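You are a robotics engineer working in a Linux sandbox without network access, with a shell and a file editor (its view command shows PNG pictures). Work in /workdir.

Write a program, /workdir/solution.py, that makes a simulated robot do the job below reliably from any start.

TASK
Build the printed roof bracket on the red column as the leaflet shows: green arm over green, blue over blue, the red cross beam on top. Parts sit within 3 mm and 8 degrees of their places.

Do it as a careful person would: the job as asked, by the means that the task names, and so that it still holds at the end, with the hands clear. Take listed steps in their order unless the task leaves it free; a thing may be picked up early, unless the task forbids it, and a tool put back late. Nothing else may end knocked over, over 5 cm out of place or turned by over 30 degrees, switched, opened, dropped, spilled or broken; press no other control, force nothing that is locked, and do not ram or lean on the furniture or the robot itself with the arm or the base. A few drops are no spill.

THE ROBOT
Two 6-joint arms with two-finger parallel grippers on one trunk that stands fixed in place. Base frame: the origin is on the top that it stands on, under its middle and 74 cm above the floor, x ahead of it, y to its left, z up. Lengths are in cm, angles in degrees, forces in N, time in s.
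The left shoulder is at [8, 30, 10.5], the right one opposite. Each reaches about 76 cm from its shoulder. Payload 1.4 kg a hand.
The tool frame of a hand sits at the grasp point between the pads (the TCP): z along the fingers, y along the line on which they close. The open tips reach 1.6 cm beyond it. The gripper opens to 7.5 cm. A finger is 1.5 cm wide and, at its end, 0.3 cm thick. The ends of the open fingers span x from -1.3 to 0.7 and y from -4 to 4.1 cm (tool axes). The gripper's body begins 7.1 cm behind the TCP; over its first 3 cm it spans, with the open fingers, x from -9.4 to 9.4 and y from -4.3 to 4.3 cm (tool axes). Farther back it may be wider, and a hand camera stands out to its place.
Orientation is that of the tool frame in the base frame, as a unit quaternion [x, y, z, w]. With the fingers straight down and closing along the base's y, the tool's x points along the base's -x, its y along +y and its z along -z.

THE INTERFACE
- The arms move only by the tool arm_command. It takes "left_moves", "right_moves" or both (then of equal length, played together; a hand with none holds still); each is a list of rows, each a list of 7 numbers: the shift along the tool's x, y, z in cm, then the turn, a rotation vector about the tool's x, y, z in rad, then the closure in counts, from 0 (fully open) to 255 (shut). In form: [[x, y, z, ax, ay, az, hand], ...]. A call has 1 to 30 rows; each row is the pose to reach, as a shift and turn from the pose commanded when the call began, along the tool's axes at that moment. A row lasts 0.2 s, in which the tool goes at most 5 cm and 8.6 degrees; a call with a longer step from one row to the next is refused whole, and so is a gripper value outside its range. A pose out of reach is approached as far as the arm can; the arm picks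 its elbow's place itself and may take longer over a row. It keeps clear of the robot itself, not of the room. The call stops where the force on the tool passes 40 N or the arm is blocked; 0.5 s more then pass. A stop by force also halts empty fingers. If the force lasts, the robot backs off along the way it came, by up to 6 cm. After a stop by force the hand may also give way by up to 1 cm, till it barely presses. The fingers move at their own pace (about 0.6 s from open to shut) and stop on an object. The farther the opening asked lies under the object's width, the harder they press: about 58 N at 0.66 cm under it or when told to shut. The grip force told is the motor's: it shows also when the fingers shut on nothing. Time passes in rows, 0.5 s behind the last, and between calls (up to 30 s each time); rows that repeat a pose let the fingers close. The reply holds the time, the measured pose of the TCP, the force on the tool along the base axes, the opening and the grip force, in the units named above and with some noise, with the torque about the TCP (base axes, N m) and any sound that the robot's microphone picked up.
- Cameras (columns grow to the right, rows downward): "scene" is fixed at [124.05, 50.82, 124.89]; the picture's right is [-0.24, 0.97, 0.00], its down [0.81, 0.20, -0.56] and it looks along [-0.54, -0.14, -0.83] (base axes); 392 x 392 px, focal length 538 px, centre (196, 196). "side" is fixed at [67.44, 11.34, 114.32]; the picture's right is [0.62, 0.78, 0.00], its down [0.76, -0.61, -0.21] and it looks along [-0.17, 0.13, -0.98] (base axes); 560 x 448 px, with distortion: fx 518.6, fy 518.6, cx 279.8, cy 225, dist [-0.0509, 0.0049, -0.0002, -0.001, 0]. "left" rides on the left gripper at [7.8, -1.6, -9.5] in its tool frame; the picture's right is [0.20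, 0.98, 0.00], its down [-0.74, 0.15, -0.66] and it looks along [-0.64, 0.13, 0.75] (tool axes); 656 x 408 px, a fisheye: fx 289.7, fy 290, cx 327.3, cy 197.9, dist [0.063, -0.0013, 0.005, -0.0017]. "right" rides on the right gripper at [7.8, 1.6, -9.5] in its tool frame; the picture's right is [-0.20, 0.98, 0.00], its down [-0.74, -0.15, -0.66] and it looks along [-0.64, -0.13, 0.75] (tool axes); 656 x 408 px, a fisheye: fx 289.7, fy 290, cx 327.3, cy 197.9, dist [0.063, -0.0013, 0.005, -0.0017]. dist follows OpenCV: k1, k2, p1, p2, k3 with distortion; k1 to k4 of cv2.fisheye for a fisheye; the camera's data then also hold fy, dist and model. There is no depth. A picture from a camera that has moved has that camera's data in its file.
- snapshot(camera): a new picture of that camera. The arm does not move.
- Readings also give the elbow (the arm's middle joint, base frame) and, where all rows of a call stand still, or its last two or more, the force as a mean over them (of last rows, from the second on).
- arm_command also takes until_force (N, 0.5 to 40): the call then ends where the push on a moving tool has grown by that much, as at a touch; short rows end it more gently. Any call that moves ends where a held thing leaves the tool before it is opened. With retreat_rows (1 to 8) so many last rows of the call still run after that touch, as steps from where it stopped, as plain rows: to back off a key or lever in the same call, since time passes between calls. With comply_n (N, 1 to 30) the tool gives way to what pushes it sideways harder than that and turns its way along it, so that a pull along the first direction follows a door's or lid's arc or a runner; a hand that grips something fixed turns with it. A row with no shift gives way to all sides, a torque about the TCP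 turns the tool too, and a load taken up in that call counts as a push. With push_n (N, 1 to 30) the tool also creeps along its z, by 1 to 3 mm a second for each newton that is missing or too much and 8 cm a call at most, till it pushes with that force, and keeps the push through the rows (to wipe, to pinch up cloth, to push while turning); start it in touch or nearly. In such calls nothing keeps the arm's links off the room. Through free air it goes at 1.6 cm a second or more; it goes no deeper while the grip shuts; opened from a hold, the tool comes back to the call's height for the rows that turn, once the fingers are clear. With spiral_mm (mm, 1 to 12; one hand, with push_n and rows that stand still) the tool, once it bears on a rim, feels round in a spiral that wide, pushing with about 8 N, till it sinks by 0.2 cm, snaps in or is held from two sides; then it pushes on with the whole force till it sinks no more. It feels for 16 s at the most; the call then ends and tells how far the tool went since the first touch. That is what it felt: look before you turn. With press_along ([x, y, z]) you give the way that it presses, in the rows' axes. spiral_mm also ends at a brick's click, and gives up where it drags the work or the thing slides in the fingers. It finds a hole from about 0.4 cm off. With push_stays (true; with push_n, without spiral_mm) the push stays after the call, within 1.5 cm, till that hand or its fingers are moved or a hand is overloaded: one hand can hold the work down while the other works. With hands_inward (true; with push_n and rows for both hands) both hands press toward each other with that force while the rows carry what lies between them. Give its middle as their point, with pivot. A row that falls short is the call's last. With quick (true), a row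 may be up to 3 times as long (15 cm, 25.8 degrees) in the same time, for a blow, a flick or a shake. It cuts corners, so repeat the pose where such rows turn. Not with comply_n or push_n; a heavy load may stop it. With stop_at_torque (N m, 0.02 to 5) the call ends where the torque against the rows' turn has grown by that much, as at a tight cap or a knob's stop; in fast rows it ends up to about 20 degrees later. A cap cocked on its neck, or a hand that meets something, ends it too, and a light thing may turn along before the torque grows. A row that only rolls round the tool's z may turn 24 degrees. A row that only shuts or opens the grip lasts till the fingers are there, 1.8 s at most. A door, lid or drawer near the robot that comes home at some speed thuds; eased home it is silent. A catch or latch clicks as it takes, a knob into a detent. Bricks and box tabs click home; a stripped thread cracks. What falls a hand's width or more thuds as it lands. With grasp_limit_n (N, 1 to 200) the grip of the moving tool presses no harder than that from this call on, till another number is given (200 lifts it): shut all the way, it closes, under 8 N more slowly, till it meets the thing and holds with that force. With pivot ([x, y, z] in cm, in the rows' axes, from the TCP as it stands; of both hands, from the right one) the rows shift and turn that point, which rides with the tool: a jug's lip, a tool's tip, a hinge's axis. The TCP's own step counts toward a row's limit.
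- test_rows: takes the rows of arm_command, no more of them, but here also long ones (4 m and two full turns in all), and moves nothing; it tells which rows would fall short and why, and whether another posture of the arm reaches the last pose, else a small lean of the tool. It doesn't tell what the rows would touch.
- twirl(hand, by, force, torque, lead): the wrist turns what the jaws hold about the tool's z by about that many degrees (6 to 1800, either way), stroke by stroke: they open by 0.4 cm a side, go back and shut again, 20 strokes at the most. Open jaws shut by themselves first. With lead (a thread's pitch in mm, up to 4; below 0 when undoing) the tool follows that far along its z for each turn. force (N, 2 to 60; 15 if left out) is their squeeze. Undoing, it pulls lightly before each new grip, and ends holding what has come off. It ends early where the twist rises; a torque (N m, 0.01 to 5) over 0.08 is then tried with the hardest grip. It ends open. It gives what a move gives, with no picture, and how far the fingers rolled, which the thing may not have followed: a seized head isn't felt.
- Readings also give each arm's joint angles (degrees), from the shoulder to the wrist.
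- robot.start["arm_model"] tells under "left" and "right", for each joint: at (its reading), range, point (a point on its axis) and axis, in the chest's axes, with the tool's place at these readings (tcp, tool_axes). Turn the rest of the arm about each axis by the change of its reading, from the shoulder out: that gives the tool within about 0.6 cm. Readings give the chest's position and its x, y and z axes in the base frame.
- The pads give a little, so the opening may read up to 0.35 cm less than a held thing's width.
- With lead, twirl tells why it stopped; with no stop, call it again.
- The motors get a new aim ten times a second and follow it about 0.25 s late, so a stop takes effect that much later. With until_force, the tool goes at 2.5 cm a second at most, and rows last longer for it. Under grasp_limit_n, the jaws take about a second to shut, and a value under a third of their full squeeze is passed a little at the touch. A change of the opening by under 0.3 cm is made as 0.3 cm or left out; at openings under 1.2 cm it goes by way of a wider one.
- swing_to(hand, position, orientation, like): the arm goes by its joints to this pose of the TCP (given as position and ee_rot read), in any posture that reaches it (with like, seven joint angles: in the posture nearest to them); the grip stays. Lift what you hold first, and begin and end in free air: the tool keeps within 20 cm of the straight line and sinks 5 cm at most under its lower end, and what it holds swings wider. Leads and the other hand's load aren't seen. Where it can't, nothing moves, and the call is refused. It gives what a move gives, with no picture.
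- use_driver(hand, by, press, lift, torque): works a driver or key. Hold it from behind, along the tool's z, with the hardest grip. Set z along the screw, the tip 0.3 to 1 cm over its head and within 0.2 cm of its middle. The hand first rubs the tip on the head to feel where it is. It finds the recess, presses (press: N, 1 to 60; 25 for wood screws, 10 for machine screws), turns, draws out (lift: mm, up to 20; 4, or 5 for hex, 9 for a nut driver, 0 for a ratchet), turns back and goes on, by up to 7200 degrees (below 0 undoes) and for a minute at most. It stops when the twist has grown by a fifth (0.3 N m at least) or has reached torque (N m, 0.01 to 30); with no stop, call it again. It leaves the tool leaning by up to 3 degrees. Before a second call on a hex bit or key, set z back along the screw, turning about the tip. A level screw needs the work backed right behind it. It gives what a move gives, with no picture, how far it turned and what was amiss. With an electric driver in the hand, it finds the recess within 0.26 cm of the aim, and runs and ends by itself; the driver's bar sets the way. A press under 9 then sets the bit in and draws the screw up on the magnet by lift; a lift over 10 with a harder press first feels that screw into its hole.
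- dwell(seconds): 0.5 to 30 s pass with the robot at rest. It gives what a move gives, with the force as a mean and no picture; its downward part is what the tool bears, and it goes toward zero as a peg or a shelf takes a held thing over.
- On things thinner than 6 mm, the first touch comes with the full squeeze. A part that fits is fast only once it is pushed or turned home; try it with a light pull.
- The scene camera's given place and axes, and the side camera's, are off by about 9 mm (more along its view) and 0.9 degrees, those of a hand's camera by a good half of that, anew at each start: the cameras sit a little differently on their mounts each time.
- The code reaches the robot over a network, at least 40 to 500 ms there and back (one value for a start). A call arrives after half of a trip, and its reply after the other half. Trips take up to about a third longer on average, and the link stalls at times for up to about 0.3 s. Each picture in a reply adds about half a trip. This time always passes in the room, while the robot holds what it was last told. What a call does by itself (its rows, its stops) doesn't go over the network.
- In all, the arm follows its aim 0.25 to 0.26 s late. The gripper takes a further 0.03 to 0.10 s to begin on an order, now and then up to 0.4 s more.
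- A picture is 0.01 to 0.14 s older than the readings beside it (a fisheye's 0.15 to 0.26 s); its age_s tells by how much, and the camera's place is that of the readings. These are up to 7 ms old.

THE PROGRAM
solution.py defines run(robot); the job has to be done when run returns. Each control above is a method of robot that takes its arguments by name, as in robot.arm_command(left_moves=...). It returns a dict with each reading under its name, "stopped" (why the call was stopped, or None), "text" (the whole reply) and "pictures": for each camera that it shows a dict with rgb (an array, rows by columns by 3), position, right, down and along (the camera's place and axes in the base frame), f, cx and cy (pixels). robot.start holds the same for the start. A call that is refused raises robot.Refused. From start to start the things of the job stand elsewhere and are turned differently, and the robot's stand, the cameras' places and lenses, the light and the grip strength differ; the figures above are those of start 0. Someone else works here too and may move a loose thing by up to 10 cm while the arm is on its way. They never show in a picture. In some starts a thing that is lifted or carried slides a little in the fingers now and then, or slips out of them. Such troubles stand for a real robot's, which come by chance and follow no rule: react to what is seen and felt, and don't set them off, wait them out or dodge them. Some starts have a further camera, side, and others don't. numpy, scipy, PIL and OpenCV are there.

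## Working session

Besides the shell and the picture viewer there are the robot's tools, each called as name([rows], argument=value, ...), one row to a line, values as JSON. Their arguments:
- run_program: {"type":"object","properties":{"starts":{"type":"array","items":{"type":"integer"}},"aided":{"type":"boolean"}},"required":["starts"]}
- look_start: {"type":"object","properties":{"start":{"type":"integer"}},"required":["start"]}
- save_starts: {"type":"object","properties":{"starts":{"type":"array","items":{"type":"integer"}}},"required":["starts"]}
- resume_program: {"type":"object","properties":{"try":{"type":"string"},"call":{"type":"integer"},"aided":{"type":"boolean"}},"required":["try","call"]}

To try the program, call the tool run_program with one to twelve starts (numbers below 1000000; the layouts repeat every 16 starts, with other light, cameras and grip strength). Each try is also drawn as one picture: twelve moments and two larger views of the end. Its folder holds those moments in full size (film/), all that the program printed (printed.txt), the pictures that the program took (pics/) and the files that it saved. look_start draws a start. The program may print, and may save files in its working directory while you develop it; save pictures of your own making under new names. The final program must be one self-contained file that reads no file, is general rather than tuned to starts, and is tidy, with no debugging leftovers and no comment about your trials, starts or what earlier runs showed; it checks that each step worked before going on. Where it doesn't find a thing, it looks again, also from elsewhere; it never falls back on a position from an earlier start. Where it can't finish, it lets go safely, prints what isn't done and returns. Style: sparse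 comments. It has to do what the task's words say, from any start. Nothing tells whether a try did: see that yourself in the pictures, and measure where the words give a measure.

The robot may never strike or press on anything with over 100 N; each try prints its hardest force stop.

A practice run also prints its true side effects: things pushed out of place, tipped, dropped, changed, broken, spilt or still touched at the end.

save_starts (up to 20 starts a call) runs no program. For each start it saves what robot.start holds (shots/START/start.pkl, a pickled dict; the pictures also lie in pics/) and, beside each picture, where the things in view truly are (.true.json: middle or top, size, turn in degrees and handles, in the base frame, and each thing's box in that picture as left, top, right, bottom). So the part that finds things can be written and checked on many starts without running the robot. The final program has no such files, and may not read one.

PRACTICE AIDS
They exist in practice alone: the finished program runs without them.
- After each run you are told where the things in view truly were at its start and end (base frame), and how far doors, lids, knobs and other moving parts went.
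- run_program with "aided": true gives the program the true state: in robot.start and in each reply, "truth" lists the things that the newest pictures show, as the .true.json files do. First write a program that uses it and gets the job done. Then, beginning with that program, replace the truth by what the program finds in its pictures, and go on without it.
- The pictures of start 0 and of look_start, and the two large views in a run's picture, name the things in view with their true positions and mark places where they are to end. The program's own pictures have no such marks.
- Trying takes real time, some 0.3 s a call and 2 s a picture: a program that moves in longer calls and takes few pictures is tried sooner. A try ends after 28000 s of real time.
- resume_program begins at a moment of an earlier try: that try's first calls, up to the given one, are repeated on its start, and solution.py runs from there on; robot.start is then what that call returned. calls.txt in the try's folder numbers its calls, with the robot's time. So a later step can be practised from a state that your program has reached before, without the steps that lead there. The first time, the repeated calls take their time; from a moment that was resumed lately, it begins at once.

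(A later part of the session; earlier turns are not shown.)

run_program(starts=[9012,9013,9014,9015,9016,9017,9018,9019,9020,9021,9022,9023])

```text
start 9012: the program ran to its end; ended at 1216 s after 795 calls; force stops 0; side effects: none; picture: runs/036_start9012/film.png
truly, at the start (base frame, cm): column base middle [45.1, 35.8, 4.1], turned 43.0 degrees; cap block middle [25.7, 10.1, 1.5], turned 120.0 degrees; short green arm middle [56.0, 19.0, 1.6], turned -100.0 degrees; short blue arm middle [41.7, 18.6, 1.6], turned 15.0 degrees; bearing block middle [30.3, 3.8, 1.1], turned -95.0 degrees; bearing block middle [27.3, -5.3, 1.1], turned 106.0 degrees; bearing block middle [38.3, 27.2, 1.1], turned -38.0 degrees; bearing block middle [47.1, 10.9, 1.1], turned -141.0 degrees; long green arm middle [26.3, 35.8, 1.6], turned 53.0 degrees; long blue arm middle [25.7, 20.3, 1.6], turned 40.0 degrees; bearing block middle [75.3, 41.8, 1.1], turned -130.0 degrees; bearing block middle [56.1, 29.7, 1.1], turned -28.0 degrees; bearing block middle [68.3, 30.8, 1.1], turned -147.0 degrees; bearing block middle [75.3, 52.5, 1.1], turned 164.0 degrees; cross beam middle [60.7, 53.3, 1.0], turned 94.0 degrees; leaflet middle [27.7, 62.0, 13.3], turned 50.0 degrees
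truly, at the end (base frame, cm): column base middle [45.1, 35.8, 4.1], turned 43.0 degrees; cap block middle [45.2, 35.8, 8.7], turned 43.0 degrees; short green arm middle [45.2, 35.9, 10.6], turned -137.0 degrees; short blue arm middle [45.2, 35.9, 10.6], turned -47.0 degrees; bearing block middle [41.9, 39.4, 12.5], turned 133.0 degrees; bearing block middle [51.6, 41.9, 16.0], turned 43.0 degrees; bearing block middle [51.1, 29.5, 16.0], turned -47.0 degrees; bearing block middle [48.4, 32.4, 12.5], turned 133.0 degrees; long green arm middle [45.2, 35.9, 14.1], turned 43.0 degrees; long blue arm middle [45.1, 35.9, 14.1], turned -47.0 degrees; bearing block middle [38.7, 29.9, 16.0], turned 43.0 degrees; bearing block middle [48.7, 39.2, 12.5], turned 43.0 degrees; bearing block middle [41.7, 32.6, 12.5], turned -137.0 degrees; bearing block middle [39.1, 42.3, 16.0], turned 133.0 degrees; cross beam middle [45.1, 35.8, 17.2], turned 133.0 degrees; leaflet middle [27.7, 62.0, 13.3], turned 50.0 degrees
no room for the fingers at the block
the fingers did not get round the cross beam
the bracket stands

start 9013: the program ran to its end; ended at 1294 s after 827 calls; force stops 0; side effects: none; picture: runs/036_start9013/film.png
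truly, at the start (base frame, cm): column base middle [45.6, 34.1, 4.1], turned 46.0 degrees; cap block middle [26.8, 6.7, 1.5], turned 153.0 degrees; short green arm middle [21.0, 29.0, 1.6], turned -145.0 degrees; short blue arm middle [19.9, -2.7, 1.6], turned 20.0 degrees; bearing block middle [46.0, 14.6, 1.1], turned 81.0 degrees; bearing block middle [34.7, 38.4, 1.1], turned 43.0 degrees; bearing block middle [41.1, 20.2, 1.1], turned 59.0 degrees; bearing block middle [53.0, 22.3, 1.1], turned -65.0 degrees; long green arm middle [25.5, 26.0, 1.6], turned 48.0 degrees; long blue arm middle [27.4, 21.0, 1.6], turned 43.0 degrees; bearing block middle [43.1, 9.2, 1.1], turned 163.0 degrees; bearing block middle [80.6, 43.2, 1.1], turned 7.0 degrees; bearing block middle [76.0, 36.1, 1.1], turned -161.0 degrees; bearing block middle [72.4, 29.8, 1.1], turned 81.0 degrees; cross beam middle [59.4, 51.6, 1.0], turned 90.0 degrees; leaflet middle [27.5, 56.7, 13.3], turned 45.0 degrees
truly, at the end (base frame, cm): column base middle [45.6, 34.1, 4.1], turned 46.0 degrees; cap block middle [45.6, 34.1, 8.7], turned 136.0 degrees; short green arm middle [45.6, 34.1, 10.6], turned -134.0 degrees; short blue arm middle [45.6, 34.1, 10.6], turned 136.0 degrees; bearing block middle [42.2, 37.3, 12.5], turned -44.0 degrees; bearing block middle [42.2, 30.6, 12.5], turned 46.0 degrees; bearing block middle [48.9, 37.5, 12.5], turned 46.0 degrees; bearing block middle [49.0, 30.7, 12.5], turned -44.0 degrees; long green arm middle [45.5, 34.1, 14.1], turned 46.0 degrees; long blue arm middle [45.6, 34.1, 14.1], turned -44.0 degrees; bearing block middle [51.6, 40.4, 16.0], turned -134.0 degrees; bearing block middle [39.2, 40.2, 16.0], turned -44.0 degrees; bearing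 block middle [51.9, 28.0, 16.0], turned 136.0 degrees; bearing block middle [39.5, 27.7, 16.0], turned 46.0 degrees; cross beam middle [45.5, 34.1, 17.2], turned 136.0 degrees; leaflet middle [27.5, 56.7, 13.3], turned 45.0 degrees
the cross beam cannot be put there as it is held
the block does not go in
the bracket stands

start 9014: the program ran to its end; ended at 1090 s after 676 calls; force stops 0; side effects: none; picture: runs/036_start9014/film.png
truly, at the start (base frame, cm): column base middle [44.9, 39.4, 4.1], turned 23.0 degrees; cap block middle [18.8, -0.9, 1.5], turned 164.0 degrees; short green arm middle [33.1, 17.9, 1.6], turned 36.0 degrees; short blue arm middle [34.0, 10.4, 1.6], turned -142.0 degrees; bearing block middle [43.9, 12.4, 1.1], turned 46.0 degrees; bearing block middle [62.3, 22.1, 1.1], turned 17.0 degrees; bearing block middle [51.0, 19.9, 1.1], turned -152.0 degrees; bearing block middle [33.6, 31.6, 1.1], turned 60.0 degrees; long green arm middle [16.4, 24.0, 1.6], turned -145.0 degrees; long blue arm middle [26.8, 19.2, 1.6], turned 40.0 degrees; bearing block middle [63.4, 31.6, 1.1], turned 39.0 degrees; bearing block middle [64.0, 41.0, 1.1], turned 103.0 degrees; bearing block middle [70.9, 34.2, 1.1], turned 105.0 degrees; bearing block middle [54.5, 29.1, 1.1], turned 177.0 degrees; cross beam middle [71.9, 61.2, 1.0], turned 27.0 degrees; leaflet middle [26.5, 60.6, 13.3], turned 51.0 degrees
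truly, at the end (base frame, cm): column base middle [44.9, 39.4, 4.1], turned 23.0 degrees; cap block middle [44.9, 39.3, 8.7], turned -66.0 degrees; short green arm middle [44.9, 39.4, 10.6], turned 23.0 degrees; short blue arm middle [44.9, 39.4, 10.6], turned 114.0 degrees; bearing block middle [43.0, 43.7, 12.5], turned 114.0 degrees; bearing block middle [36.9, 35.9, 16.0], turned 24.0 degrees; bearing block middle [41.4, 47.5, 16.0], turned -66.0 degrees; bearing block middle [40.6, 37.5, 12.5], turned 23.0 degrees; long green arm middle [45.0, 39.4, 14.1], turned -157.0 degrees; long blue arm middle [45.0, 39.4, 14.1], turned -66.0 degrees; bearing block middle [48.5, 31.3, 16.0], turned 113.0 degrees; bearing block middle [49.3, 41.3, 12.5], turned -156.0 degrees; bearing block middle [53.1, 42.9, 16.0], turned -157.0 degrees; bearing block middle [46.9, 35.0, 12.5], turned 114.0 degrees; cross beam middle [45.0, 39.3, 17.2], turned 23.0 degrees; leaflet middle [26.5, 60.6, 13.3], turned 51.0 degrees
the bracket stands

start 9015: the program ran to its end; ended at 950 s after 636 calls; force stops 0; side effects: none; picture: runs/036_start9015/film.png
truly, at the start (base frame, cm): column base middle [48.7, 39.4, 4.1], turned 46.0 degrees; cap block middle [27.4, -3.7, 1.5], turned 159.0 degrees; short green arm middle [46.1, 5.8, 1.6], turned 31.0 degrees; short blue arm middle [38.9, 10.9, 1.6], turned 76.0 degrees; bearing block middle [54.7, 19.6, 1.1], turned -46.0 degrees; bearing block middle [28.1, 14.8, 1.1], turned 60.0 degrees; bearing block middle [33.4, 38.1, 1.1], turned -135.0 degrees; bearing block middle [32.2, 18.8, 1.1], turned -54.0 degrees; long green arm middle [25.8, 26.5, 1.6], turned 45.0 degrees; long blue arm middle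 [28.4, 23.4, 1.6], turned 43.0 degrees; bearing block middle [61.4, 21.7, 1.1], turned -55.0 degrees; bearing block middle [49.8, 17.7, 1.1], turned 44.0 degrees; bearing block middle [61.5, 30.9, 1.1], turned -153.0 degrees; bearing block middle [74.9, 36.1, 1.1], turned -6.0 degrees; cross beam middle [65.8, 56.3, 1.0], turned 21.0 degrees; leaflet middle [31.1, 62.5, 13.3], turned 45.0 degrees
truly, at the end (base frame, cm): column base middle [48.7, 39.4, 4.1], turned 46.0 degrees; cap block middle [48.7, 39.4, 8.7], turned -43.0 degrees; short green arm middle [48.7, 39.4, 10.6], turned 47.0 degrees; short blue arm middle [48.7, 39.3, 10.6], turned 136.0 degrees; bearing block middle [55.1, 33.2, 16.0], turned -44.0 degrees; bearing block middle [52.0, 42.8, 12.5], turned 46.0 degrees; bearing block middle [42.6, 33.0, 16.0], turned -134.0 degrees; bearing block middle [42.4, 45.4, 16.0], turned -44.0 degrees; long green arm middle [48.7, 39.3, 14.1], turned 46.0 degrees; long blue arm middle [48.7, 39.3, 14.1], turned -44.0 degrees; bearing block middle [45.5, 35.9, 12.5], turned 47.0 degrees; bearing block middle [52.2, 36.1, 12.5], turned -44.0 degrees; bearing block middle [45.2, 42.7, 12.5], turned -44.0 degrees; bearing block middle [54.8, 45.7, 16.0], turned 46.0 degrees; cross beam middle [48.6, 39.3, 17.2], turned 46.0 degrees; leaflet middle [31.1, 62.5, 13.3], turned 45.0 degrees
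the bracket stands

start 9016: the program ran to its end; ended at 1210 s after 734 calls; force stops 0; side effects: none; picture: runs/036_start9016/film.png
truly, at the start (base frame, cm): column base middle [45.3, 28.1, 4.1], turned 40.0 degrees; cap block middle [17.8, 0.7, 1.5], turned -75.0 degrees; short green arm middle [29.8, -8.1, 1.6], turned 120.0 degrees; short blue arm middle [40.5, 6.4, 1.6], turned 47.0 degrees; bearing block middle [30.8, 25.0, 1.1], turned 73.0 degrees; bearing block middle [34.4, -2.4, 1.1], turned 96.0 degrees; bearing block middle [44.8, 2.0, 1.1], turned 88.0 degrees; bearing block middle [34.7, 7.4, 1.1], turned -115.0 degrees; long green arm middle [16.4, 17.8, 1.6], turned 69.0 degrees; long blue arm middle [31.7, 14.2, 1.6], turned 45.0 degrees; bearing block middle [49.6, 13.2, 1.1], turned -144.0 degrees; bearing block middle [74.3, 36.3, 1.1], turned 124.0 degrees; bearing block middle [55.0, 11.2, 1.1], turned 31.0 degrees; bearing block middle [64.5, 23.8, 1.1], turned 97.0 degrees; cross beam middle [61.9, 49.9, 1.0], turned 48.0 degrees; leaflet middle [28.2, 52.8, 13.3], turned 47.0 degrees
truly, at the end (base frame, cm): column base middle [45.3, 28.1, 4.1], turned 40.0 degrees; cap block middle [45.3, 28.1, 8.7], turned 130.0 degrees; short green arm middle [45.3, 28.2, 10.6], turned -140.0 degrees; short blue arm middle [45.3, 28.1, 10.6], turned 130.0 degrees; bearing block middle [42.2, 31.9, 12.5], turned 130.0 degrees; bearing block middle [52.1, 33.8, 16.0], turned 40.0 degrees; bearing block middle [50.9, 21.3, 16.0], turned 130.0 degrees; bearing block middle [41.6, 25.1, 12.5], turned -140.0 degrees; long green arm middle [45.3, 28.1, 14.1], turned -140.0 degrees; long blue arm middle [45.3, 28.1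, 14.1], turned -50.0 degrees; bearing block middle [39.7, 34.8, 16.0], turned 130.0 degrees; bearing block middle [48.4, 24.5, 12.5], turned 130.0 degrees; bearing block middle [38.6, 22.5, 16.0], turned 40.0 degrees; bearing block middle [49.0, 31.3, 12.5], turned 40.0 degrees; cross beam middle [45.2, 28.1, 17.2], turned 40.0 degrees; leaflet middle [28.2, 52.8, 13.3], turned 47.0 degrees
no room for the fingers at the block
stopped in row 7 (left hand): the held thing left the tool; the commanded pose is now the measured one
the cross beam slipped out of the fingers
the short blue arm does not show where it was
the bracket stands

start 9017: the program ran to its end; ended at 1282 s after 784 calls; force stops 0; side effects: none; picture: runs/036_start9017/film.png
truly, at the start (base frame, cm): column base middle [48.1, 30.7, 4.1], turned 40.0 degrees; cap block middle [15.2, 6.0, 1.5], turned 108.0 degrees; short green arm middle [28.8, 31.0, 1.6], turned -130.0 degrees; short blue arm middle [16.2, 22.0, 1.6], turned -147.0 degrees; bearing block middle [50.5, 5.6, 1.1], turned -130.0 degrees; bearing block middle [26.7, -3.6, 1.1], turned -51.0 degrees; bearing block middle [43.9, -1.5, 1.1], turned -61.0 degrees; bearing block middle [37.4, -3.1, 1.1], turned -180.0 degrees; long green arm middle [25.8, 19.4, 1.6], turned 45.0 degrees; long blue arm middle [32.1, 9.8, 1.6], turned -171.0 degrees; bearing block middle [55.2, 19.6, 1.1], turned 9.0 degrees; bearing block middle [43.0, 15.8, 1.1], turned -132.0 degrees; bearing block middle [69.9, 25.9, 1.1], turned -162.0 degrees; bearing block middle [81.0, 38.5, 1.1], turned -174.0 degrees; cross beam middle [63.4, 50.3, 1.0], turned -28.0 degrees; leaflet middle [28.6, 54.3, 13.3], turned 50.0 degrees
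truly, at the end (base frame, cm): column base middle [48.1, 30.7, 4.1], turned 40.0 degrees; cap block middle [48.1, 30.7, 8.7], turned -50.0 degrees; short green arm middle [48.1, 30.8, 10.6], turned -140.0 degrees; short blue arm middle [48.1, 30.7, 10.6], turned 130.0 degrees; bearing block middle [42.4, 37.5, 16.0], turned 130.0 degrees; bearing block middle [44.4, 27.7, 12.5], turned 40.0 degrees; bearing block middle [53.8, 24.1, 16.0], turned -50.0 degrees; bearing block middle [54.9, 36.5, 16.0], turned -140.0 degrees; long green arm middle [48.1, 30.8, 14.1], turned 40.0 degrees; long blue arm middle [48.1, 30.8, 14.1], turned 130.0 degrees; bearing block middle [51.3, 27.1, 12.5], turned -50.0 degrees; bearing block middle [45.0, 34.4, 12.5], turned 130.0 degrees; bearing block middle [41.4, 25.2, 16.0], turned -140.0 degrees; bearing block middle [51.8, 33.9, 12.5], turned -140.0 degrees; cross beam middle [48.1, 30.9, 17.2], turned 40.0 degrees; leaflet middle [28.6, 54.3, 13.3], turned 50.0 degrees
stopped in row 11 (left hand): the held thing left the tool; the commanded pose is now the measured one
the cap slipped out of the fingers
the short blue arm does not go in
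the short blue arm does not go in
stopped in row 8 (left hand): the held thing left the tool; the commanded pose is now the measured one
the long blue arm slipped out of the fingers
the bracket stands

start 9018: the program ran to its end; ended at 908 s after 650 calls; force stops 0; side effects: none; picture: runs/036_start9018/film.png
truly, at the start (base frame, cm): column base middle [47.6, -33.8, 4.1], turned -142.0 degrees; cap block middle [2.0, -15.3, 1.5], turned 150.0 degrees; short green arm middle [29.3, -41.5, 1.6], turned -35.0 degrees; short blue arm middle [24.9, -31.7, 1.6], turned 35.0 degrees; bearing block middle [23.3, -46.5, 1.1], turned -150.0 degrees; bearing block middle [33.7, -37.8, 1.1], turned 4.0 degrees; bearing block middle [52.5, -48.8, 1.1], turned 173.0 degrees; bearing block middle [33.6, -59.6, 1.1], turned 34.0 degrees; long green arm middle [34.4, -13.4, 1.6], turned -36.0 degrees; long blue arm middle [18.1, -14.2, 1.6], turned -73.0 degrees; bearing block middle [15.1, -33.4, 1.1], turned 36.0 degrees; bearing block middle [41.2, -52.4, 1.1], turned 10.0 degrees; bearing block middle [33.0, -51.9, 1.1], turned 168.0 degrees; bearing block middle [43.4, -66.2, 1.1], turned -102.0 degrees; cross beam middle [66.2, -63.1, 1.0], turned 68.0 degrees
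truly, at the end (base frame, cm): column base middle [47.6, -33.8, 4.1], turned -142.0 degrees; cap block middle [47.6, -33.8, 8.7], turned 127.0 degrees; short green arm middle [47.6, -33.8, 10.6], turned 38.0 degrees; short blue arm middle [47.6, -33.8, 10.6], turned -53.0 degrees; bearing block middle [50.5, -37.6, 12.5], turned 128.0 degrees; bearing block middle [44.7, -30.0, 12.5], turned -53.0 degrees; bearing block middle [43.8, -36.7, 12.5], turned -143.0 degrees; bearing block middle [51.4, -30.9, 12.5], turned 38.0 degrees; long green arm middle [47.6, -33.7, 14.1], turned 38.0 degrees; long blue arm middle [47.6, -33.7, 14.1], turned 128.0 degrees; bearing block middle [40.7, -39.1, 16.0], turned 38.0 degrees; bearing block middle [42.2, -26.8, 16.0], turned -52.0 degrees; bearing block middle [54.6, -28.3, 16.0], turned -142.0 degrees; bearing block middle [53.0, -40.7, 16.0], turned -52.0 degrees; cross beam middle [47.6, -33.8, 17.2], turned 128.0 degrees
right hand out of reach, approached as far as the arm can
the block does not show where it was
right hand out of reach, approached as far as the arm can
right hand out of reach, approached as far as the arm can
the cross beam does not show where it was
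the bracket stands

start 9019: the program ran to its end; ended at 919 s after 559 calls; force stops 0; side effects: none; picture: runs/036_start9019/film.png
truly, at the start (base frame, cm): column base middle [35.7, -30.5, 4.1], turned -38.0 degrees; cap block middle [15.6, -32.1, 1.5], turned 138.0 degrees; short green arm middle [42.7, -18.8, 1.6], turned -64.0 degrees; short blue arm middle [2.5, -17.8, 1.6], turned -141.0 degrees; bearing block middle [12.0, -15.4, 1.1], turned -142.0 degrees; bearing block middle [21.3, -40.6, 1.1], turned -120.0 degrees; bearing block middle [28.4, -39.5, 1.1], turned -43.0 degrees; bearing block middle [19.3, -20.0, 1.1], turned -79.0 degrees; long green arm middle [29.4, -5.7, 1.6], turned -41.0 degrees; long blue arm middle [22.6, -15.6, 1.6], turned -45.0 degrees; bearing block middle [30.7, -54.0, 1.1], turned 103.0 degrees; bearing block middle [42.6, -62.7, 1.1], turned 135.0 degrees; bearing block middle [25.2, -44.3, 1.1], turned 28.0 degrees; bearing block middle [47.1, -70.5, 1.1], turned -174.0 degrees; cross beam middle [51.6, -45.3, 1.0], turned 0.0 degrees; leaflet middle [49.0, -3.8, 13.3], turned -46.0 degrees
truly, at the end (base frame, cm): column base middle [35.7, -30.5, 4.1], turned -38.0 degrees; cap block middle [35.7, -30.5, 8.7], turned -37.0 degrees; short green arm middle [35.7, -30.6, 10.6], turned -127.0 degrees; short blue arm middle [35.7, -30.5, 10.6], turned 143.0 degrees; bearing block middle [32.8, -34.4, 12.5], turned 53.0 degrees; bearing block middle [28.7, -25.3, 16.0], turned 143.0 degrees; bearing block middle [39.5, -33.5, 12.4], turned -37.0 degrees; bearing block middle [38.6, -26.7, 12.5], turned -127.0 degrees; long green arm middle [35.7, -30.6, 14.1], turned -127.0 degrees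; long blue arm middle [35.7, -30.6, 14.1], turned -37.0 degrees; bearing block middle [31.9, -27.7, 12.5], turned 143.0 degrees; bearing block middle [42.7, -36.0, 16.0], turned 142.0 degrees; bearing block middle [41.0, -23.7, 16.0], turned 53.0 degrees; bearing block middle [30.3, -37.6, 16.0], turned -127.0 degrees; cross beam middle [35.6, -30.6, 17.2], turned 53.0 degrees; leaflet middle [49.0, -3.8, 13.3], turned -46.0 degrees
right hand out of reach, approached as far as the arm can
the bracket stands

start 9020: the program ran to its end; ended at 1088 s after 695 calls; force stops 0; side effects: none; picture: runs/036_start9020/film.png
truly, at the start (base frame, cm): column base middle [46.8, 33.9, 4.1], turned 40.0 degrees; cap block middle [24.8, 5.9, 1.5], turned 131.0 degrees; short green arm middle [30.5, -5.2, 1.6], turned 15.0 degrees; short blue arm middle [34.1, 15.8, 1.6], turned -134.0 degrees; bearing block middle [45.3, 9.7, 1.1], turned 162.0 degrees; bearing block middle [39.8, 6.6, 1.1], turned 60.0 degrees; bearing block middle [51.2, 12.0, 1.1], turned 166.0 degrees; bearing block middle [56.5, 17.4, 1.1], turned -17.0 degrees; long green arm middle [20.7, 25.5, 1.6], turned 66.0 degrees; long blue arm middle [30.9, 21.3, 1.6], turned 47.0 degrees; bearing block middle [43.9, 18.3, 1.1], turned 125.0 degrees; bearing block middle [62.7, 27.9, 1.1], turned -170.0 degrees; bearing block middle [50.4, 18.9, 1.1], turned 40.0 degrees; bearing block middle [72.4, 35.7, 1.1], turned -42.0 degrees; cross beam middle [59.4, 51.6, 1.0], turned 90.0 degrees; leaflet middle [24.8, 55.9, 13.3], turned 41.0 degrees
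truly, at the end (base frame, cm): column base middle [46.8, 33.9, 4.1], turned 40.0 degrees; cap block middle [46.8, 33.9, 8.7], turned -50.0 degrees; short green arm middle [46.8, 34.0, 10.6], turned 40.0 degrees; short blue arm middle [46.8, 34.0, 10.6], turned 130.0 degrees; bearing block middle [52.4, 27.2, 16.0], turned -50.0 degrees; bearing block middle [49.9, 30.3, 12.5], turned -50.0 degrees; bearing block middle [41.1, 40.8, 16.0], turned 130.0 degrees; bearing block middle [40.0, 28.4, 16.0], turned 40.0 degrees; long green arm middle [46.8, 34.0, 14.1], turned 40.0 degrees; long blue arm middle [46.7, 34.0, 14.1], turned -50.0 degrees; bearing block middle [43.1, 31.0, 12.5], turned -140.0 degrees; bearing block middle [43.7, 37.6, 12.5], turned -50.0 degrees; bearing block middle [53.6, 39.6, 16.0], turned 40.0 degrees; bearing block middle [50.5, 37.1, 12.5], turned -140.0 degrees; cross beam middle [46.8, 33.9, 17.2], turned 130.0 degrees; leaflet middle [24.8, 55.9, 13.3], turned 41.0 degrees
the long blue arm does not go in
the bracket stands

start 9021: the program ran to its end; ended at 1208 s after 663 calls; force stops 0; side effects: none; picture: runs/036_start9021/film.png
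truly, at the start (base frame, cm): column base middle [40.9, -43.1, 4.1], turned -49.0 degrees; cap block middle [27.2, -47.9, 1.5], turned 80.0 degrees; short green arm middle [15.5, -11.4, 1.6], turned 20.0 degrees; short blue arm middle [24.7, -33.5, 1.6], turned -46.0 degrees; bearing block middle [17.0, -26.7, 1.1], turned 131.0 degrees; bearing block middle [18.3, -37.5, 1.1], turned -89.0 degrees; bearing block middle [43.7, -11.7, 1.1], turned 27.0 degrees; bearing block middle [44.9, -26.9, 1.1], turned -140.0 degrees; long green arm middle [23.9, -26.9, 1.6], turned -45.0 degrees; long blue arm middle [30.8, -24.0, 1.6], turned -38.0 degrees; bearing block middle [50.4, -66.7, 1.1], turned -15.0 degrees; bearing block middle [56.0, -73.0, 1.1], turned 158.0 degrees; bearing block middle [45.3, -58.0, 1.1], turned 150.0 degrees; bearing block middle [37.6, -60.0, 1.1], turned 14.0 degrees; cross beam middle [62.7, -51.6, 1.0], turned 47.0 degrees
truly, at the end (base frame, cm): column base middle [40.9, -43.1, 4.1], turned -49.0 degrees; cap block middle [41.0, -43.1, 8.7], turned 131.0 degrees; short green arm middle [40.9, -43.2, 10.6], turned 41.0 degrees; short blue arm middle [40.9, -43.2, 10.6], turned -49.0 degrees; bearing block middle [37.3, -46.4, 12.5], turned 41.0 degrees; bearing block middle [44.1, -46.7, 12.5], turned -49.0 degrees; bearing block middle [37.8, -39.6, 12.5], turned -49.0 degrees; bearing block middle [44.5, -40.0, 12.5], turned -138.0 degrees; long green arm middle [40.9, -43.2, 14.1], turned 42.0 degrees; long blue arm middle [40.9, -43.2, 14.1], turned -48.0 degrees; bearing block middle [35.1, -36.6, 16.0], turned -49.0 degrees; bearing block middle [34.4, -49.0, 16.0], turned -138.0 degrees; bearing block middle [47.5, -37.3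, 16.0], turned -138.0 degrees; bearing block middle [46.8, -49.8, 16.0], turned -48.0 degrees; cross beam middle [40.9, -43.2, 17.2], turned -48.0 degrees; leaflet middle [72.0, -27.0, 13.3], turned -49.0 degrees
the cross beam does not show where it was
the fingers did not get round the block
the bracket stands

start 9022: the program ran to its end; ended at 1274 s after 751 calls; force stops 0; side effects: none; picture: runs/036_start9022/film.png
truly, at the start (base frame, cm): column base middle [45.6, 26.9, 4.1], turned 48.0 degrees; cap block middle [15.6, -4.4, 1.5], turned 103.0 degrees; short green arm middle [30.7, 13.3, 1.6], turned -152.0 degrees; short blue arm middle [46.5, 7.8, 1.6], turned 141.0 degrees; bearing block middle [34.8, 3.3, 1.1], turned -132.0 degrees; bearing block middle [19.4, 3.8, 1.1], turned -112.0 degrees; bearing block middle [37.3, -3.3, 1.1], turned 152.0 degrees; bearing block middle [56.5, 8.1, 1.1], turned -75.0 degrees; long green arm middle [23.1, 23.5, 1.6], turned 50.0 degrees; long blue arm middle [25.6, 19.5, 1.6], turned 45.0 degrees; bearing block middle [67.9, 25.0, 1.1], turned 163.0 degrees; bearing block middle [65.4, 18.9, 1.1], turned -26.0 degrees; bearing block middle [52.0, 15.4, 1.1], turned 73.0 degrees; bearing block middle [79.5, 36.6, 1.1], turned -41.0 degrees; cross beam middle [60.3, 44.6, 1.0], turned 91.0 degrees; leaflet middle [31.1, 53.5, 13.3], turned 46.0 degrees
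truly, at the end (base frame, cm): column base middle [45.6, 26.9, 4.1], turned 48.0 degrees; cap block middle [45.6, 26.9, 8.7], turned -41.0 degrees; short green arm middle [45.6, 26.9, 10.6], turned -131.0 degrees; short blue arm middle [45.6, 26.8, 10.6], turned 139.0 degrees; bearing block middle [48.8, 30.5, 12.5], turned -132.0 degrees; bearing block middle [42.0, 30.0, 12.5], turned -41.0 degrees; bearing block middle [52.2, 20.9, 16.0], turned -42.0 degrees; bearing block middle [39.1, 32.7, 16.0], turned -42.0 degrees; long green arm middle [45.6, 26.8, 14.1], turned 48.0 degrees; long blue arm middle [45.6, 26.8, 14.1], turned -42.0 degrees; bearing block middle [39.8, 20.3, 16.0], turned -132.0 degrees; bearing block middle [42.5, 23.3, 12.5], turned -131.0 degrees; bearing block middle [51.5, 33.4, 16.0], turned -132.0 degrees; bearing block middle [49.2, 23.7, 12.5], turned -42.0 degrees; cross beam middle [45.6, 26.8, 17.2], turned 48.0 degrees; leaflet middle [31.1, 53.5, 13.3], turned 46.0 degrees
the block does not show where it was
the bracket stands

start 9023: the program ran to its end; ended at 1250 s after 769 calls; force stops 0; side effects: none; picture: runs/036_start9023/film.png
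truly, at the start (base frame, cm): column base middle [49.2, 29.6, 4.1], turned 38.0 degrees; cap block middle [24.5, 13.6, 1.5], turned -30.0 degrees; short green arm middle [34.1, -8.9, 1.6], turned -105.0 degrees; short blue arm middle [19.9, 3.1, 1.6], turned 172.0 degrees; bearing block middle [45.3, 2.9, 1.1], turned 39.0 degrees; bearing block middle [42.1, 8.7, 1.1], turned -38.0 degrees; bearing block middle [50.0, 7.7, 1.1], turned 151.0 degrees; bearing block middle [46.6, 13.6, 1.1], turned -173.0 degrees; long green arm middle [22.4, 27.5, 1.6], turned -125.0 degrees; long blue arm middle [37.3, 12.1, 1.6], turned -130.0 degrees; bearing block middle [42.7, 45.3, 1.1], turned -132.0 degrees; bearing block middle [67.3, 25.9, 1.1], turned -50.0 degrees; bearing block middle [64.3, 21.2, 1.1], turned -103.0 degrees; bearing block middle [71.3, 29.7, 1.1], turned -103.0 degrees; cross beam middle [67.4, 53.4, 1.0], turned -79.0 degrees; leaflet middle [28.2, 54.1, 13.3], turned 44.0 degrees
truly, at the end (base frame, cm): column base middle [49.2, 29.6, 4.1], turned 38.0 degrees; cap block middle [49.1, 29.6, 8.7], turned 129.0 degrees; short green arm middle [49.2, 29.6, 10.6], turned 39.0 degrees; short blue arm middle [49.2, 29.6, 10.6], turned 129.0 degrees; bearing block middle [52.2, 25.9, 12.5], turned -51.0 degrees; bearing block middle [56.0, 35.2, 16.0], turned -142.0 degrees; bearing block middle [42.3, 24.3, 16.0], turned -142.0 degrees; bearing block middle [43.7, 36.6, 16.0], turned 128.0 degrees; long green arm middle [49.2, 29.8, 14.1], turned -141.0 degrees; long blue arm middle [49.2, 29.7, 14.1], turned 129.0 degrees; bearing block middle [45.4, 26.7, 12.5], turned -141.0 degrees; bearing block middle [54.7, 22.8, 16.0], turned -52.0 degrees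; bearing block middle [52.9, 32.7, 12.5], turned 39.0 degrees; bearing block middle [46.2, 33.4, 12.5], turned 129.0 degrees; cross beam middle [49.2, 29.7, 17.2], turned -51.0 degrees; leaflet middle [28.2, 54.1, 13.3], turned 44.0 degrees
no room for the fingers at the block
no room for the fingers at the block
the short blue arm does not go in
the short blue arm does not go in
the long blue arm does not go in
the bracket stands
```

```bash
cd /workdir; cat > /tmp/e036.py <<'EOF'
# x y z turn, in the order of the report: base cap sg sb B B B B lg lb B B B B cross
D={
9012:"45.1 35.8 4.1 43;45.2 35.8 8.7 43;45.2 35.9 10.6 -137;45.2 35.9 10.6 -47;41.9 39.4 12.5 133;51.6 41.9 16.0 43;51.1 29.5 16.0 -47;48.4 32.4 12.5 133;45.2 35.9 14.1 43;45.1 35.9 14.1 -47;38.7 29.9 16.0 43;48.7 39.2 12.5 43;41.7 32.6 12.5 -137;39.1 42.3 16.0 133;45.1 35.8 17.2 133",
9013:"45.6 34.1 4.1 46;45.6 34.1 8.7 136;45.6 34.1 10.6 -134;45.6 34.1 10.6 136;42.2 37.3 12.5 -44;42.2 30.6 12.5 46;48.9 37.5 12.5 46;49.0 30.7 12.5 -44;45.5 34.1 14.1 46;45.6 34.1 14.1 -44;51.6 40.4 16.0 -134;39.2 40.2 16.0 -44;51.9 28.0 16.0 136;39.5 27.7 16.0 46;45.5 34.1 17.2 136",
9014:"44.9 39.4 4.1 23;44.9 39.3 8.7 -66;44.9 39.4 10.6 23;44.9 39.4 10.6 114;43.0 43.7 12.5 114;36.9 35.9 16.0 24;41.4 47.5 16.0 -66;40.6 37.5 12.5 23;45.0 39.4 14.1 -157;45.0 39.4 14.1 -66;48.5 31.3 16.0 113;49.3 41.3 12.5 -156;53.1 42.9 16.0 -157;46.9 35.0 12.5 114;45.0 39.3 17.2 23",
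9015:"48.7 39.4 4.1 46;48.7 39.4 8.7 -43;48.7 39.4 10.6 47;48.7 39.3 10.6 136;55.1 33.2 16.0 -44;52.0 42.8 12.5 46;42.6 33.0 16.0 -134;42.4 45.4 16.0 -44;48.7 39.3 14.1 46;48.7 39.3 14.1 -44;45.5 35.9 12.5 47;52.2 36.1 12.5 -44;45.2 42.7 12.5 -44;54.8 45.7 16.0 46;48.6 39.3 17.2 46",
9016:"45.3 28.1 4.1 40;45.3 28.1 8.7 130;45.3 28.2 10.6 -140;45.3 28.1 10.6 130;42.2 31.9 12.5 130;52.1 33.8 16.0 40;50.9 21.3 16.0 130;41.6 25.1 12.5 -140;45.3 28.1 14.1 -140;45.3 28.1 14.1 -50;39.7 34.8 16.0 130;48.4 24.5 12.5 130;38.6 22.5 16.0 40;49.0 31.3 12.5 40;45.2 28.1 17.2 40",
9017:"48.1 30.7 4.1 40;48.1 30.7 8.7 -50;48.1 30.8 10.6 -140;48.1 30.7 10.6 130;42.4 37.5 16.0 130;44.4 27.7 12.5 40;53.8 24.1 16.0 -50;54.9 36.5 16.0 -140;48.1 30.8 14.1 40;48.1 30.8 14.1 130;51.3 27.1 12.5 -50;45.0 34.4 12.5 130;41.4 25.2 16.0 -140;51.8 33.9 12.5 -140;48.1 30.9 17.2 40",
9018:"47.6 -33.8 4.1 -142;47.6 -33.8 8.7 127;47.6 -33.8 10.6 38;47.6 -33.8 10.6 -53;50.5 -37.6 12.5 128;44.7 -30.0 12.5 -53;43.8 -36.7 12.5 -143;51.4 -30.9 12.5 38;47.6 -33.7 14.1 38;47.6 -33.7 14.1 128;40.7 -39.1 16.0 38;42.2 -26.8 16.0 -52;54.6 -28.3 16.0 -142;53.0 -40.7 16.0 -52;47.6 -33.8 17.2 128",
9019:"35.7 -30.5 4.1 -38;35.7 -30.5 8.7 -37;35.7 -30.6 10.6 -127;35.7 -30.5 10.6 143;32.8 -34.4 12.5 53;28.7 -25.3 16.0 143;39.5 -33.5 12.4 -37;38.6 -26.7 12.5 -127;35.7 -30.6 14.1 -127;35.7 -30.6 14.1 -37;31.9 -27.7 12.5 143;42.7 -36.0 16.0 142;41.0 -23.7 16.0 53;30.3 -37.6 16.0 -127;35.6 -30.6 17.2 53",
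9020:"46.8 33.9 4.1 40;46.8 33.9 8.7 -50;46.8 34.0 10.6 40;46.8 34.0 10.6 130;52.4 27.2 16.0 -50;49.9 30.3 12.5 -50;41.1 40.8 16.0 130;40.0 28.4 16.0 40;46.8 34.0 14.1 40;46.7 34.0 14.1 -50;43.1 31.0 12.5 -140;43.7 37.6 12.5 -50;53.6 39.6 16.0 40;50.5 37.1 12.5 -140;46.8 33.9 17.2 130",
9021:"40.9 -43.1 4.1 -49;41.0 -43.1 8.7 131;40.9 -43.2 10.6 41;40.9 -43.2 10.6 -49;37.3 -46.4 12.5 41;44.1 -46.7 12.5 -49;37.8 -39.6 12.5 -49;44.5 -40.0 12.5 -138;40.9 -43.2 14.1 42;40.9 -43.2 14.1 -48;35.1 -36.6 16.0 -49;34.4 -49.0 16.0 -138;47.5 -37.3 16.0 -138;46.8 -49.8 16.0 -48;40.9 -43.2 17.2 -48",
9022:"45.6 26.9 4.1 48;45.6 26.9 8.7 -41;45.6 26.9 10.6 -131;45.6 26.8 10.6 139;48.8 30.5 12.5 -132;42.0 30.0 12.5 -41;52.2 20.9 16.0 -42;39.1 32.7 16.0 -42;45.6 26.8 14.1 48;45.6 26.8 14.1 -42;39.8 20.3 16.0 -132;42.5 23.3 12.5 -131;51.5 33.4 16.0 -132;49.2 23.7 12.5 -42;45.6 26.8 17.2 48",
9023:"49.2 29.6 4.1 38;49.1 29.6 8.7 129;49.2 29.6 10.6 39;49.2 29.6 10.6 129;52.2 25.9 12.5 -51;56.0 35.2 16.0 -142;42.3 24.3 16.0 -142;43.7 36.6 16.0 128;49.2 29.8 14.1 -141;49.2 29.7 14.1 129;45.4 26.7 12.5 -141;54.7 22.8 16.0 -52;52.9 32.7 12.5 39;46.2 33.4 12.5 129;49.2 29.7 17.2 -51"}
N=['column base','cap block','short green arm','short blue arm']+['bearing block']*4+['long green arm','long blue arm']+['bearing block']*4+['cross beam']
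for k,v in D.items():
    print(k,':','; '.join('%s middle [%s], turned %s'%(n,', '.join(p.split()[:3]),p.split()[3]) for n,p in zip(N,v.split(';'))))
EOF
python /tmp/e036.py > w/ends036.txt; python w/ends.py w/ends036.txt; cmp solution.py runs/036_start9023/solution.py && echo same; grep -n "open(\|pickle\|truth\|dev(\|start [0-9]" solution.py | grep -v "arm.open\|def open"
```

```text
9012  14 parts 8 slots; worst 1.5 mm (block1), 0 deg green vs base 0
9013  14 parts 8 slots; worst 1.4 mm (block3), 0 deg green vs base 0
9014  14 parts 8 slots; worst 1.6 mm (block7), 1 deg green vs base 0
9015  14 parts 8 slots; worst 1.4 mm (block1), 1 deg green vs base 0
9016  14 parts 8 slots; worst 1.2 mm (block3), 0 deg green vs base 0
9017  14 parts 8 slots; worst 2.0 mm (cross beam), 0 deg green vs base 0
9018  14 parts 8 slots; worst 1.2 mm (block5), 1 deg green vs base 0
9019  14 parts 8 slots; worst 2.3 mm (block7), 1 deg green vs base 90
9020  14 parts 8 slots; worst 1.9 mm (block1), 0 deg green vs base 0
9021  14 parts 8 slots; worst 1.9 mm (block5), 1 deg green vs base 90
9022  14 parts 8 slots; worst 1.3 mm (block6), 1 deg green vs base 0
9023  14 parts 8 slots; worst 2.3 mm (block4), 1 deg green vs base 0
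same
```

View /workdir/runs/036_start9017/film.png

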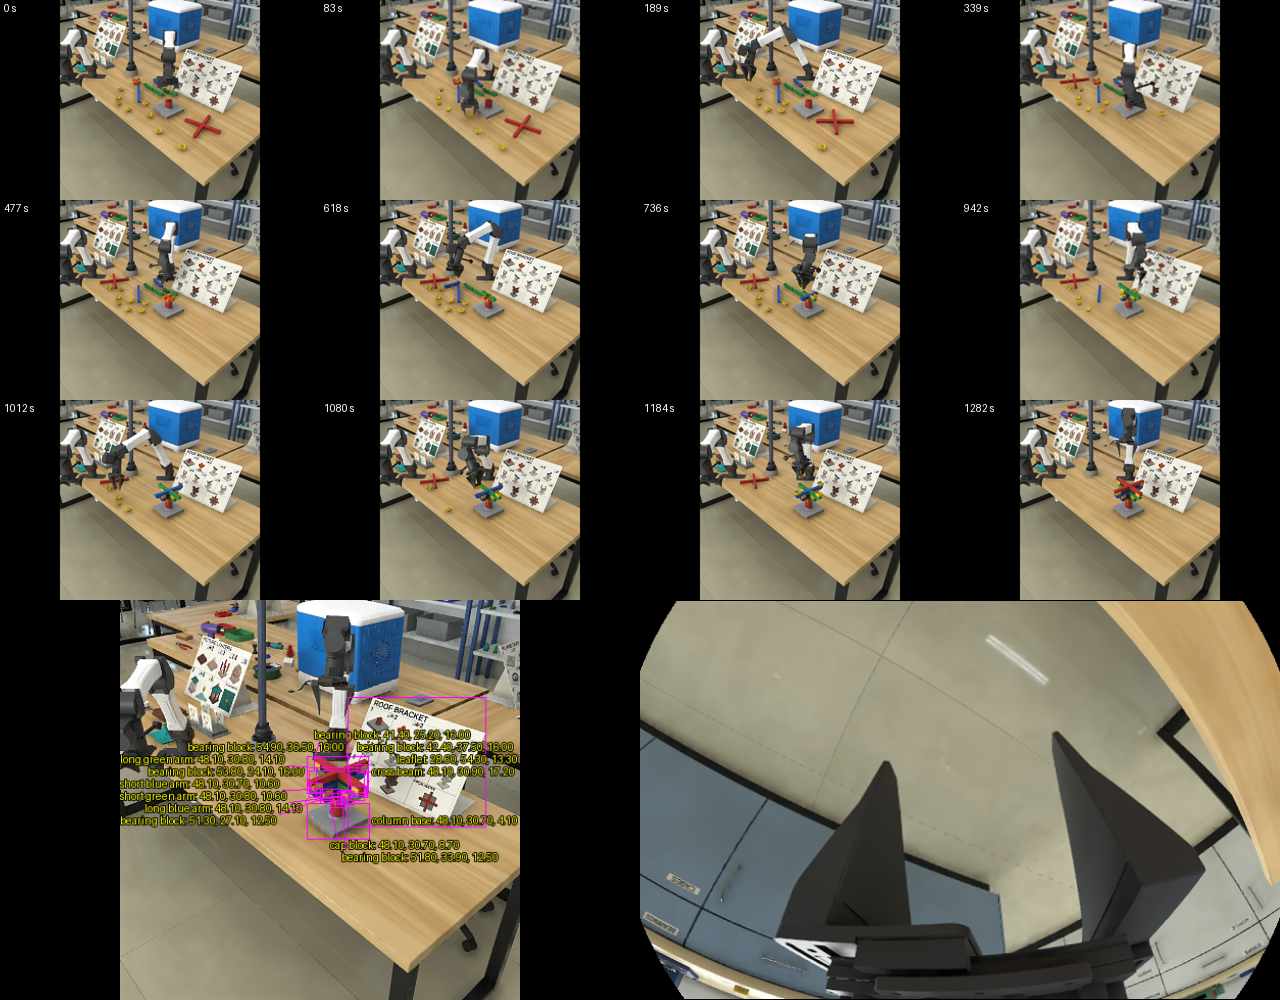

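run_program(starts=[9008,9009,9010,9011])

```text
start 9008: the program ran to its end; ended at 1450 s after 892 calls; force stops 0; side effects: none; picture: runs/037_start9008/film.png
truly, at the start (base frame, cm): column base middle [45.7, 35.3, 4.1], turned 47.0 degrees; cap block middle [27.4, -5.2, 1.5], turned -67.0 degrees; short green arm middle [42.2, 10.0, 1.6], turned 160.0 degrees; short blue arm middle [55.7, 22.5, 1.6], turned 134.0 degrees; bearing block middle [22.0, 7.1, 1.1], turned -74.0 degrees; bearing block middle [34.0, 7.7, 1.1], turned -26.0 degrees; bearing block middle [47.1, 21.4, 1.1], turned -22.0 degrees; bearing block middle [30.7, 33.3, 1.1], turned -31.0 degrees; long green arm middle [19.4, 22.6, 1.6], turned 25.0 degrees; long blue arm middle [32.1, 19.0, 1.6], turned 59.0 degrees; bearing block middle [57.2, 27.9, 1.1], turned -170.0 degrees; bearing block middle [33.8, 44.2, 1.1], turned 157.0 degrees; bearing block middle [74.4, 36.8, 1.1], turned 119.0 degrees; bearing block middle [71.3, 32.4, 1.1], turned 58.0 degrees; cross beam middle [61.1, 51.3, 1.0], turned 85.0 degrees; leaflet middle [27.0, 60.3, 13.3], turned 46.0 degrees
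truly, at the end (base frame, cm): column base middle [45.7, 35.3, 4.1], turned 47.0 degrees; cap block middle [45.7, 35.3, 8.7], turned -133.0 degrees; short green arm middle [45.6, 35.3, 10.6], turned -133.0 degrees; short blue arm middle [45.6, 35.3, 10.6], turned 137.0 degrees; bearing block middle [49.1, 32.0, 12.5], turned -43.0 degrees; bearing block middle [51.6, 41.7, 16.0], turned 47.0 degrees; bearing block middle [48.9, 38.8, 12.5], turned 47.0 degrees; bearing block middle [42.1, 38.5, 12.5], turned -43.0 degrees; long green arm middle [45.6, 35.3, 14.1], turned 47.0 degrees; long blue arm middle [45.6, 35.3, 14.1], turned -43.0 degrees; bearing block middle [52.0, 29.3, 16.0], turned -43.0 degrees; bearing block middle [42.3, 31.8, 12.5], turned -133.0 degrees; bearing block middle [39.1, 41.3, 16.0], turned 137.0 degrees; bearing block middle [39.6, 28.8, 16.0], turned 47.0 degrees; cross beam middle [45.6, 35.3, 17.2], turned 137.0 degrees; leaflet middle [27.0, 60.3, 13.3], turned 46.0 degrees
stopped in row 9 (left hand): the held thing left the tool; the commanded pose is now the measured one
the cross beam slipped out of the fingers
stopped in row 10 (left hand): the held thing left the tool; the commanded pose is now the measured one
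the short green arm slipped out of the fingers
stopped in row 11 (left hand): the held thing left the tool; the commanded pose is now the measured one
the short blue arm slipped out of the fingers
the bracket stands

start 9009: the program ran to its end; ended at 1005 s after 664 calls; force stops 0; side effects: none; picture: runs/037_start9009/film.png
truly, at the start (base frame, cm): column base middle [44.8, 28.0, 4.1], turned 48.0 degrees; cap block middle [21.2, -3.0, 1.5], turned 172.0 degrees; short green arm middle [36.7, 10.6, 1.6], turned -144.0 degrees; short blue arm middle [44.3, 5.4, 1.6], turned 24.0 degrees; bearing block middle [31.5, 0.6, 1.1], turned -105.0 degrees; bearing block middle [58.6, 10.9, 1.1], turned 137.0 degrees; bearing block middle [50.8, 2.0, 1.1], turned -176.0 degrees; bearing block middle [37.6, 41.2, 1.1], turned -94.0 degrees; long green arm middle [26.9, 14.7, 1.6], turned -132.0 degrees; long blue arm middle [25.9, 27.7, 1.6], turned 46.0 degrees; bearing block middle [57.5, 19.7, 1.1], turned 138.0 degrees; bearing block middle [63.6, 21.2, 1.1], turned -38.0 degrees; bearing block middle [50.3, 13.2, 1.1], turned 141.0 degrees; bearing block middle [75.0, 29.9, 1.1], turned -57.0 degrees; cross beam middle [61.5, 46.6, 1.0], turned 95.0 degrees; leaflet middle [27.1, 54.7, 13.3], turned 41.0 degrees
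truly, at the end (base frame, cm): column base middle [44.8, 28.0, 4.1], turned 48.0 degrees; cap block middle [44.8, 28.0, 8.7], turned -132.0 degrees; short green arm middle [44.8, 28.0, 10.6], turned -132.0 degrees; short blue arm middle [44.8, 28.0, 10.6], turned -42.0 degrees; bearing block middle [41.5, 24.5, 12.5], turned 48.0 degrees; bearing block middle [48.3, 24.8, 12.5], turned 138.0 degrees; bearing block middle [38.2, 34.0, 16.0], turned 138.0 degrees; bearing block middle [41.2, 31.3, 12.5], turned 138.0 degrees; long green arm middle [44.8, 28.1, 14.1], turned 48.0 degrees; long blue arm middle [44.7, 28.1, 14.1], turned -42.0 degrees; bearing block middle [51.2, 22.2, 16.0], turned 138.0 degrees; bearing block middle [38.9, 21.6, 16.0], turned 48.0 degrees; bearing block middle [50.7, 34.7, 16.0], turned 48.0 degrees; bearing block middle [48.0, 31.6, 12.5], turned -132.0 degrees; cross beam middle [44.8, 28.1, 17.2], turned 48.0 degrees; leaflet middle [27.1, 54.7, 13.3], turned 41.0 degrees
the cross beam does not show where it was
the bracket stands

start 9010: the program ran to its end; ended at 1504 s after 833 calls; force stops 0; side effects: none; picture: runs/037_start9010/film.png
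truly, at the start (base frame, cm): column base middle [45.7, 33.9, 4.1], turned 45.0 degrees; cap block middle [17.4, 6.4, 1.5], turned 159.0 degrees; short green arm middle [35.1, 19.3, 1.6], turned 27.0 degrees; short blue arm middle [44.9, 12.8, 1.6], turned 22.0 degrees; bearing block middle [29.0, 6.8, 1.1], turned -37.0 degrees; bearing block middle [52.8, 22.3, 1.1], turned 56.0 degrees; bearing block middle [34.2, 3.3, 1.1], turned -78.0 degrees; bearing block middle [20.7, -2.8, 1.1], turned -121.0 degrees; long green arm middle [25.7, 29.1, 1.6], turned -128.0 degrees; long blue arm middle [29.7, 22.6, 1.6], turned 45.0 degrees; bearing block middle [65.2, 27.3, 1.1], turned -15.0 degrees; bearing block middle [80.3, 44.2, 1.1], turned -65.0 degrees; bearing block middle [73.2, 38.7, 1.1], turned 30.0 degrees; bearing block middle [74.6, 56.1, 1.1], turned 130.0 degrees; cross beam middle [59.9, 52.3, 1.0], turned 93.0 degrees; leaflet middle [28.1, 61.1, 13.3], turned 51.0 degrees
truly, at the end (base frame, cm): column base middle [45.7, 33.9, 4.1], turned 45.0 degrees; cap block middle [45.7, 33.9, 8.7], turned -137.0 degrees; short green arm middle [45.8, 33.9, 10.6], turned 44.0 degrees; short blue arm middle [45.7, 33.9, 10.6], turned -46.0 degrees; bearing block middle [51.9, 27.5, 16.0], turned -45.0 degrees; bearing block middle [49.1, 30.4, 12.5], turned -45.0 degrees; bearing block middle [42.3, 30.6, 12.5], turned 44.0 degrees; bearing block middle [42.4, 37.3, 12.5], turned 134.0 degrees; long green arm middle [45.7, 33.9, 14.1], turned -136.0 degrees; long blue arm middle [45.8, 33.8, 14.1], turned -46.0 degrees; bearing block middle [39.4, 27.7, 16.0], turned 45.0 degrees; bearing block middle [39.6, 40.1, 16.0], turned -45.0 degrees; bearing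 block middle [52.0, 40.1, 16.0], turned -135.0 degrees; bearing block middle [49.2, 37.2, 12.5], turned 44.0 degrees; cross beam middle [45.7, 33.9, 17.2], turned 135.0 degrees; leaflet middle [28.1, 61.1, 13.3], turned 51.0 degrees
the cross beam does not show where it was
the cap does not go in
the cap does not go in
the bracket stands

start 9011: the program ran to its end; ended at 970 s after 590 calls; force stops 0; side effects: none; picture: runs/037_start9011/film.png
truly, at the start (base frame, cm): column base middle [32.6, -34.5, 4.1], turned -47.0 degrees; cap block middle [-0.1, -12.4, 1.5], turned 157.0 degrees; short green arm middle [23.7, -0.2, 1.6], turned -146.0 degrees; short blue arm middle [18.1, -19.3, 1.6], turned -47.0 degrees; bearing block middle [24.1, -9.7, 1.1], turned -109.0 degrees; bearing block middle [18.6, -29.7, 1.1], turned -48.0 degrees; bearing block middle [21.1, -40.2, 1.1], turned 172.0 degrees; bearing block middle [24.9, -52.0, 1.1], turned -94.0 degrees; long green arm middle [36.1, -18.8, 1.6], turned -40.0 degrees; long blue arm middle [22.5, -17.3, 1.6], turned -44.0 degrees; bearing block middle [15.5, -35.1, 1.1], turned -132.0 degrees; bearing block middle [56.2, -70.0, 1.1], turned -151.0 degrees; bearing block middle [38.9, -60.8, 1.1], turned 108.0 degrees; bearing block middle [31.7, -55.2, 1.1], turned 79.0 degrees; cross beam middle [52.6, -47.3, 1.0], turned 9.0 degrees; leaflet middle [56.5, -10.9, 13.3], turned -43.0 degrees
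truly, at the end (base frame, cm): column base middle [32.6, -34.5, 4.1], turned -47.0 degrees; cap block middle [32.6, -34.5, 8.7], turned -47.0 degrees; short green arm middle [32.6, -34.6, 10.6], turned -137.0 degrees; short blue arm middle [32.7, -34.6, 10.6], turned -47.0 degrees; bearing block middle [29.4, -31.1, 12.5], turned 133.0 degrees; bearing block middle [35.9, -38.1, 12.4], turned 133.0 degrees; bearing block middle [29.1, -37.9, 12.5], turned -137.0 degrees; bearing block middle [39.1, -28.5, 16.0], turned -137.0 degrees; long green arm middle [32.7, -34.6, 14.1], turned 43.0 degrees; long blue arm middle [32.7, -34.6, 14.1], turned -47.0 degrees; bearing block middle [26.2, -40.6, 16.0], turned 43.0 degrees; bearing block middle [26.7, -28.2, 16.0], turned 133.0 degrees; bearing block middle [38.7, -41.0, 16.0], turned 133.0 degrees; bearing block middle [36.1, -31.3, 12.5], turned -137.0 degrees; cross beam middle [32.6, -34.6, 17.2], turned -47.0 degrees; leaflet middle [56.5, -10.9, 13.3], turned -43.0 degrees
no room for the fingers at the block
the bracket stands
```

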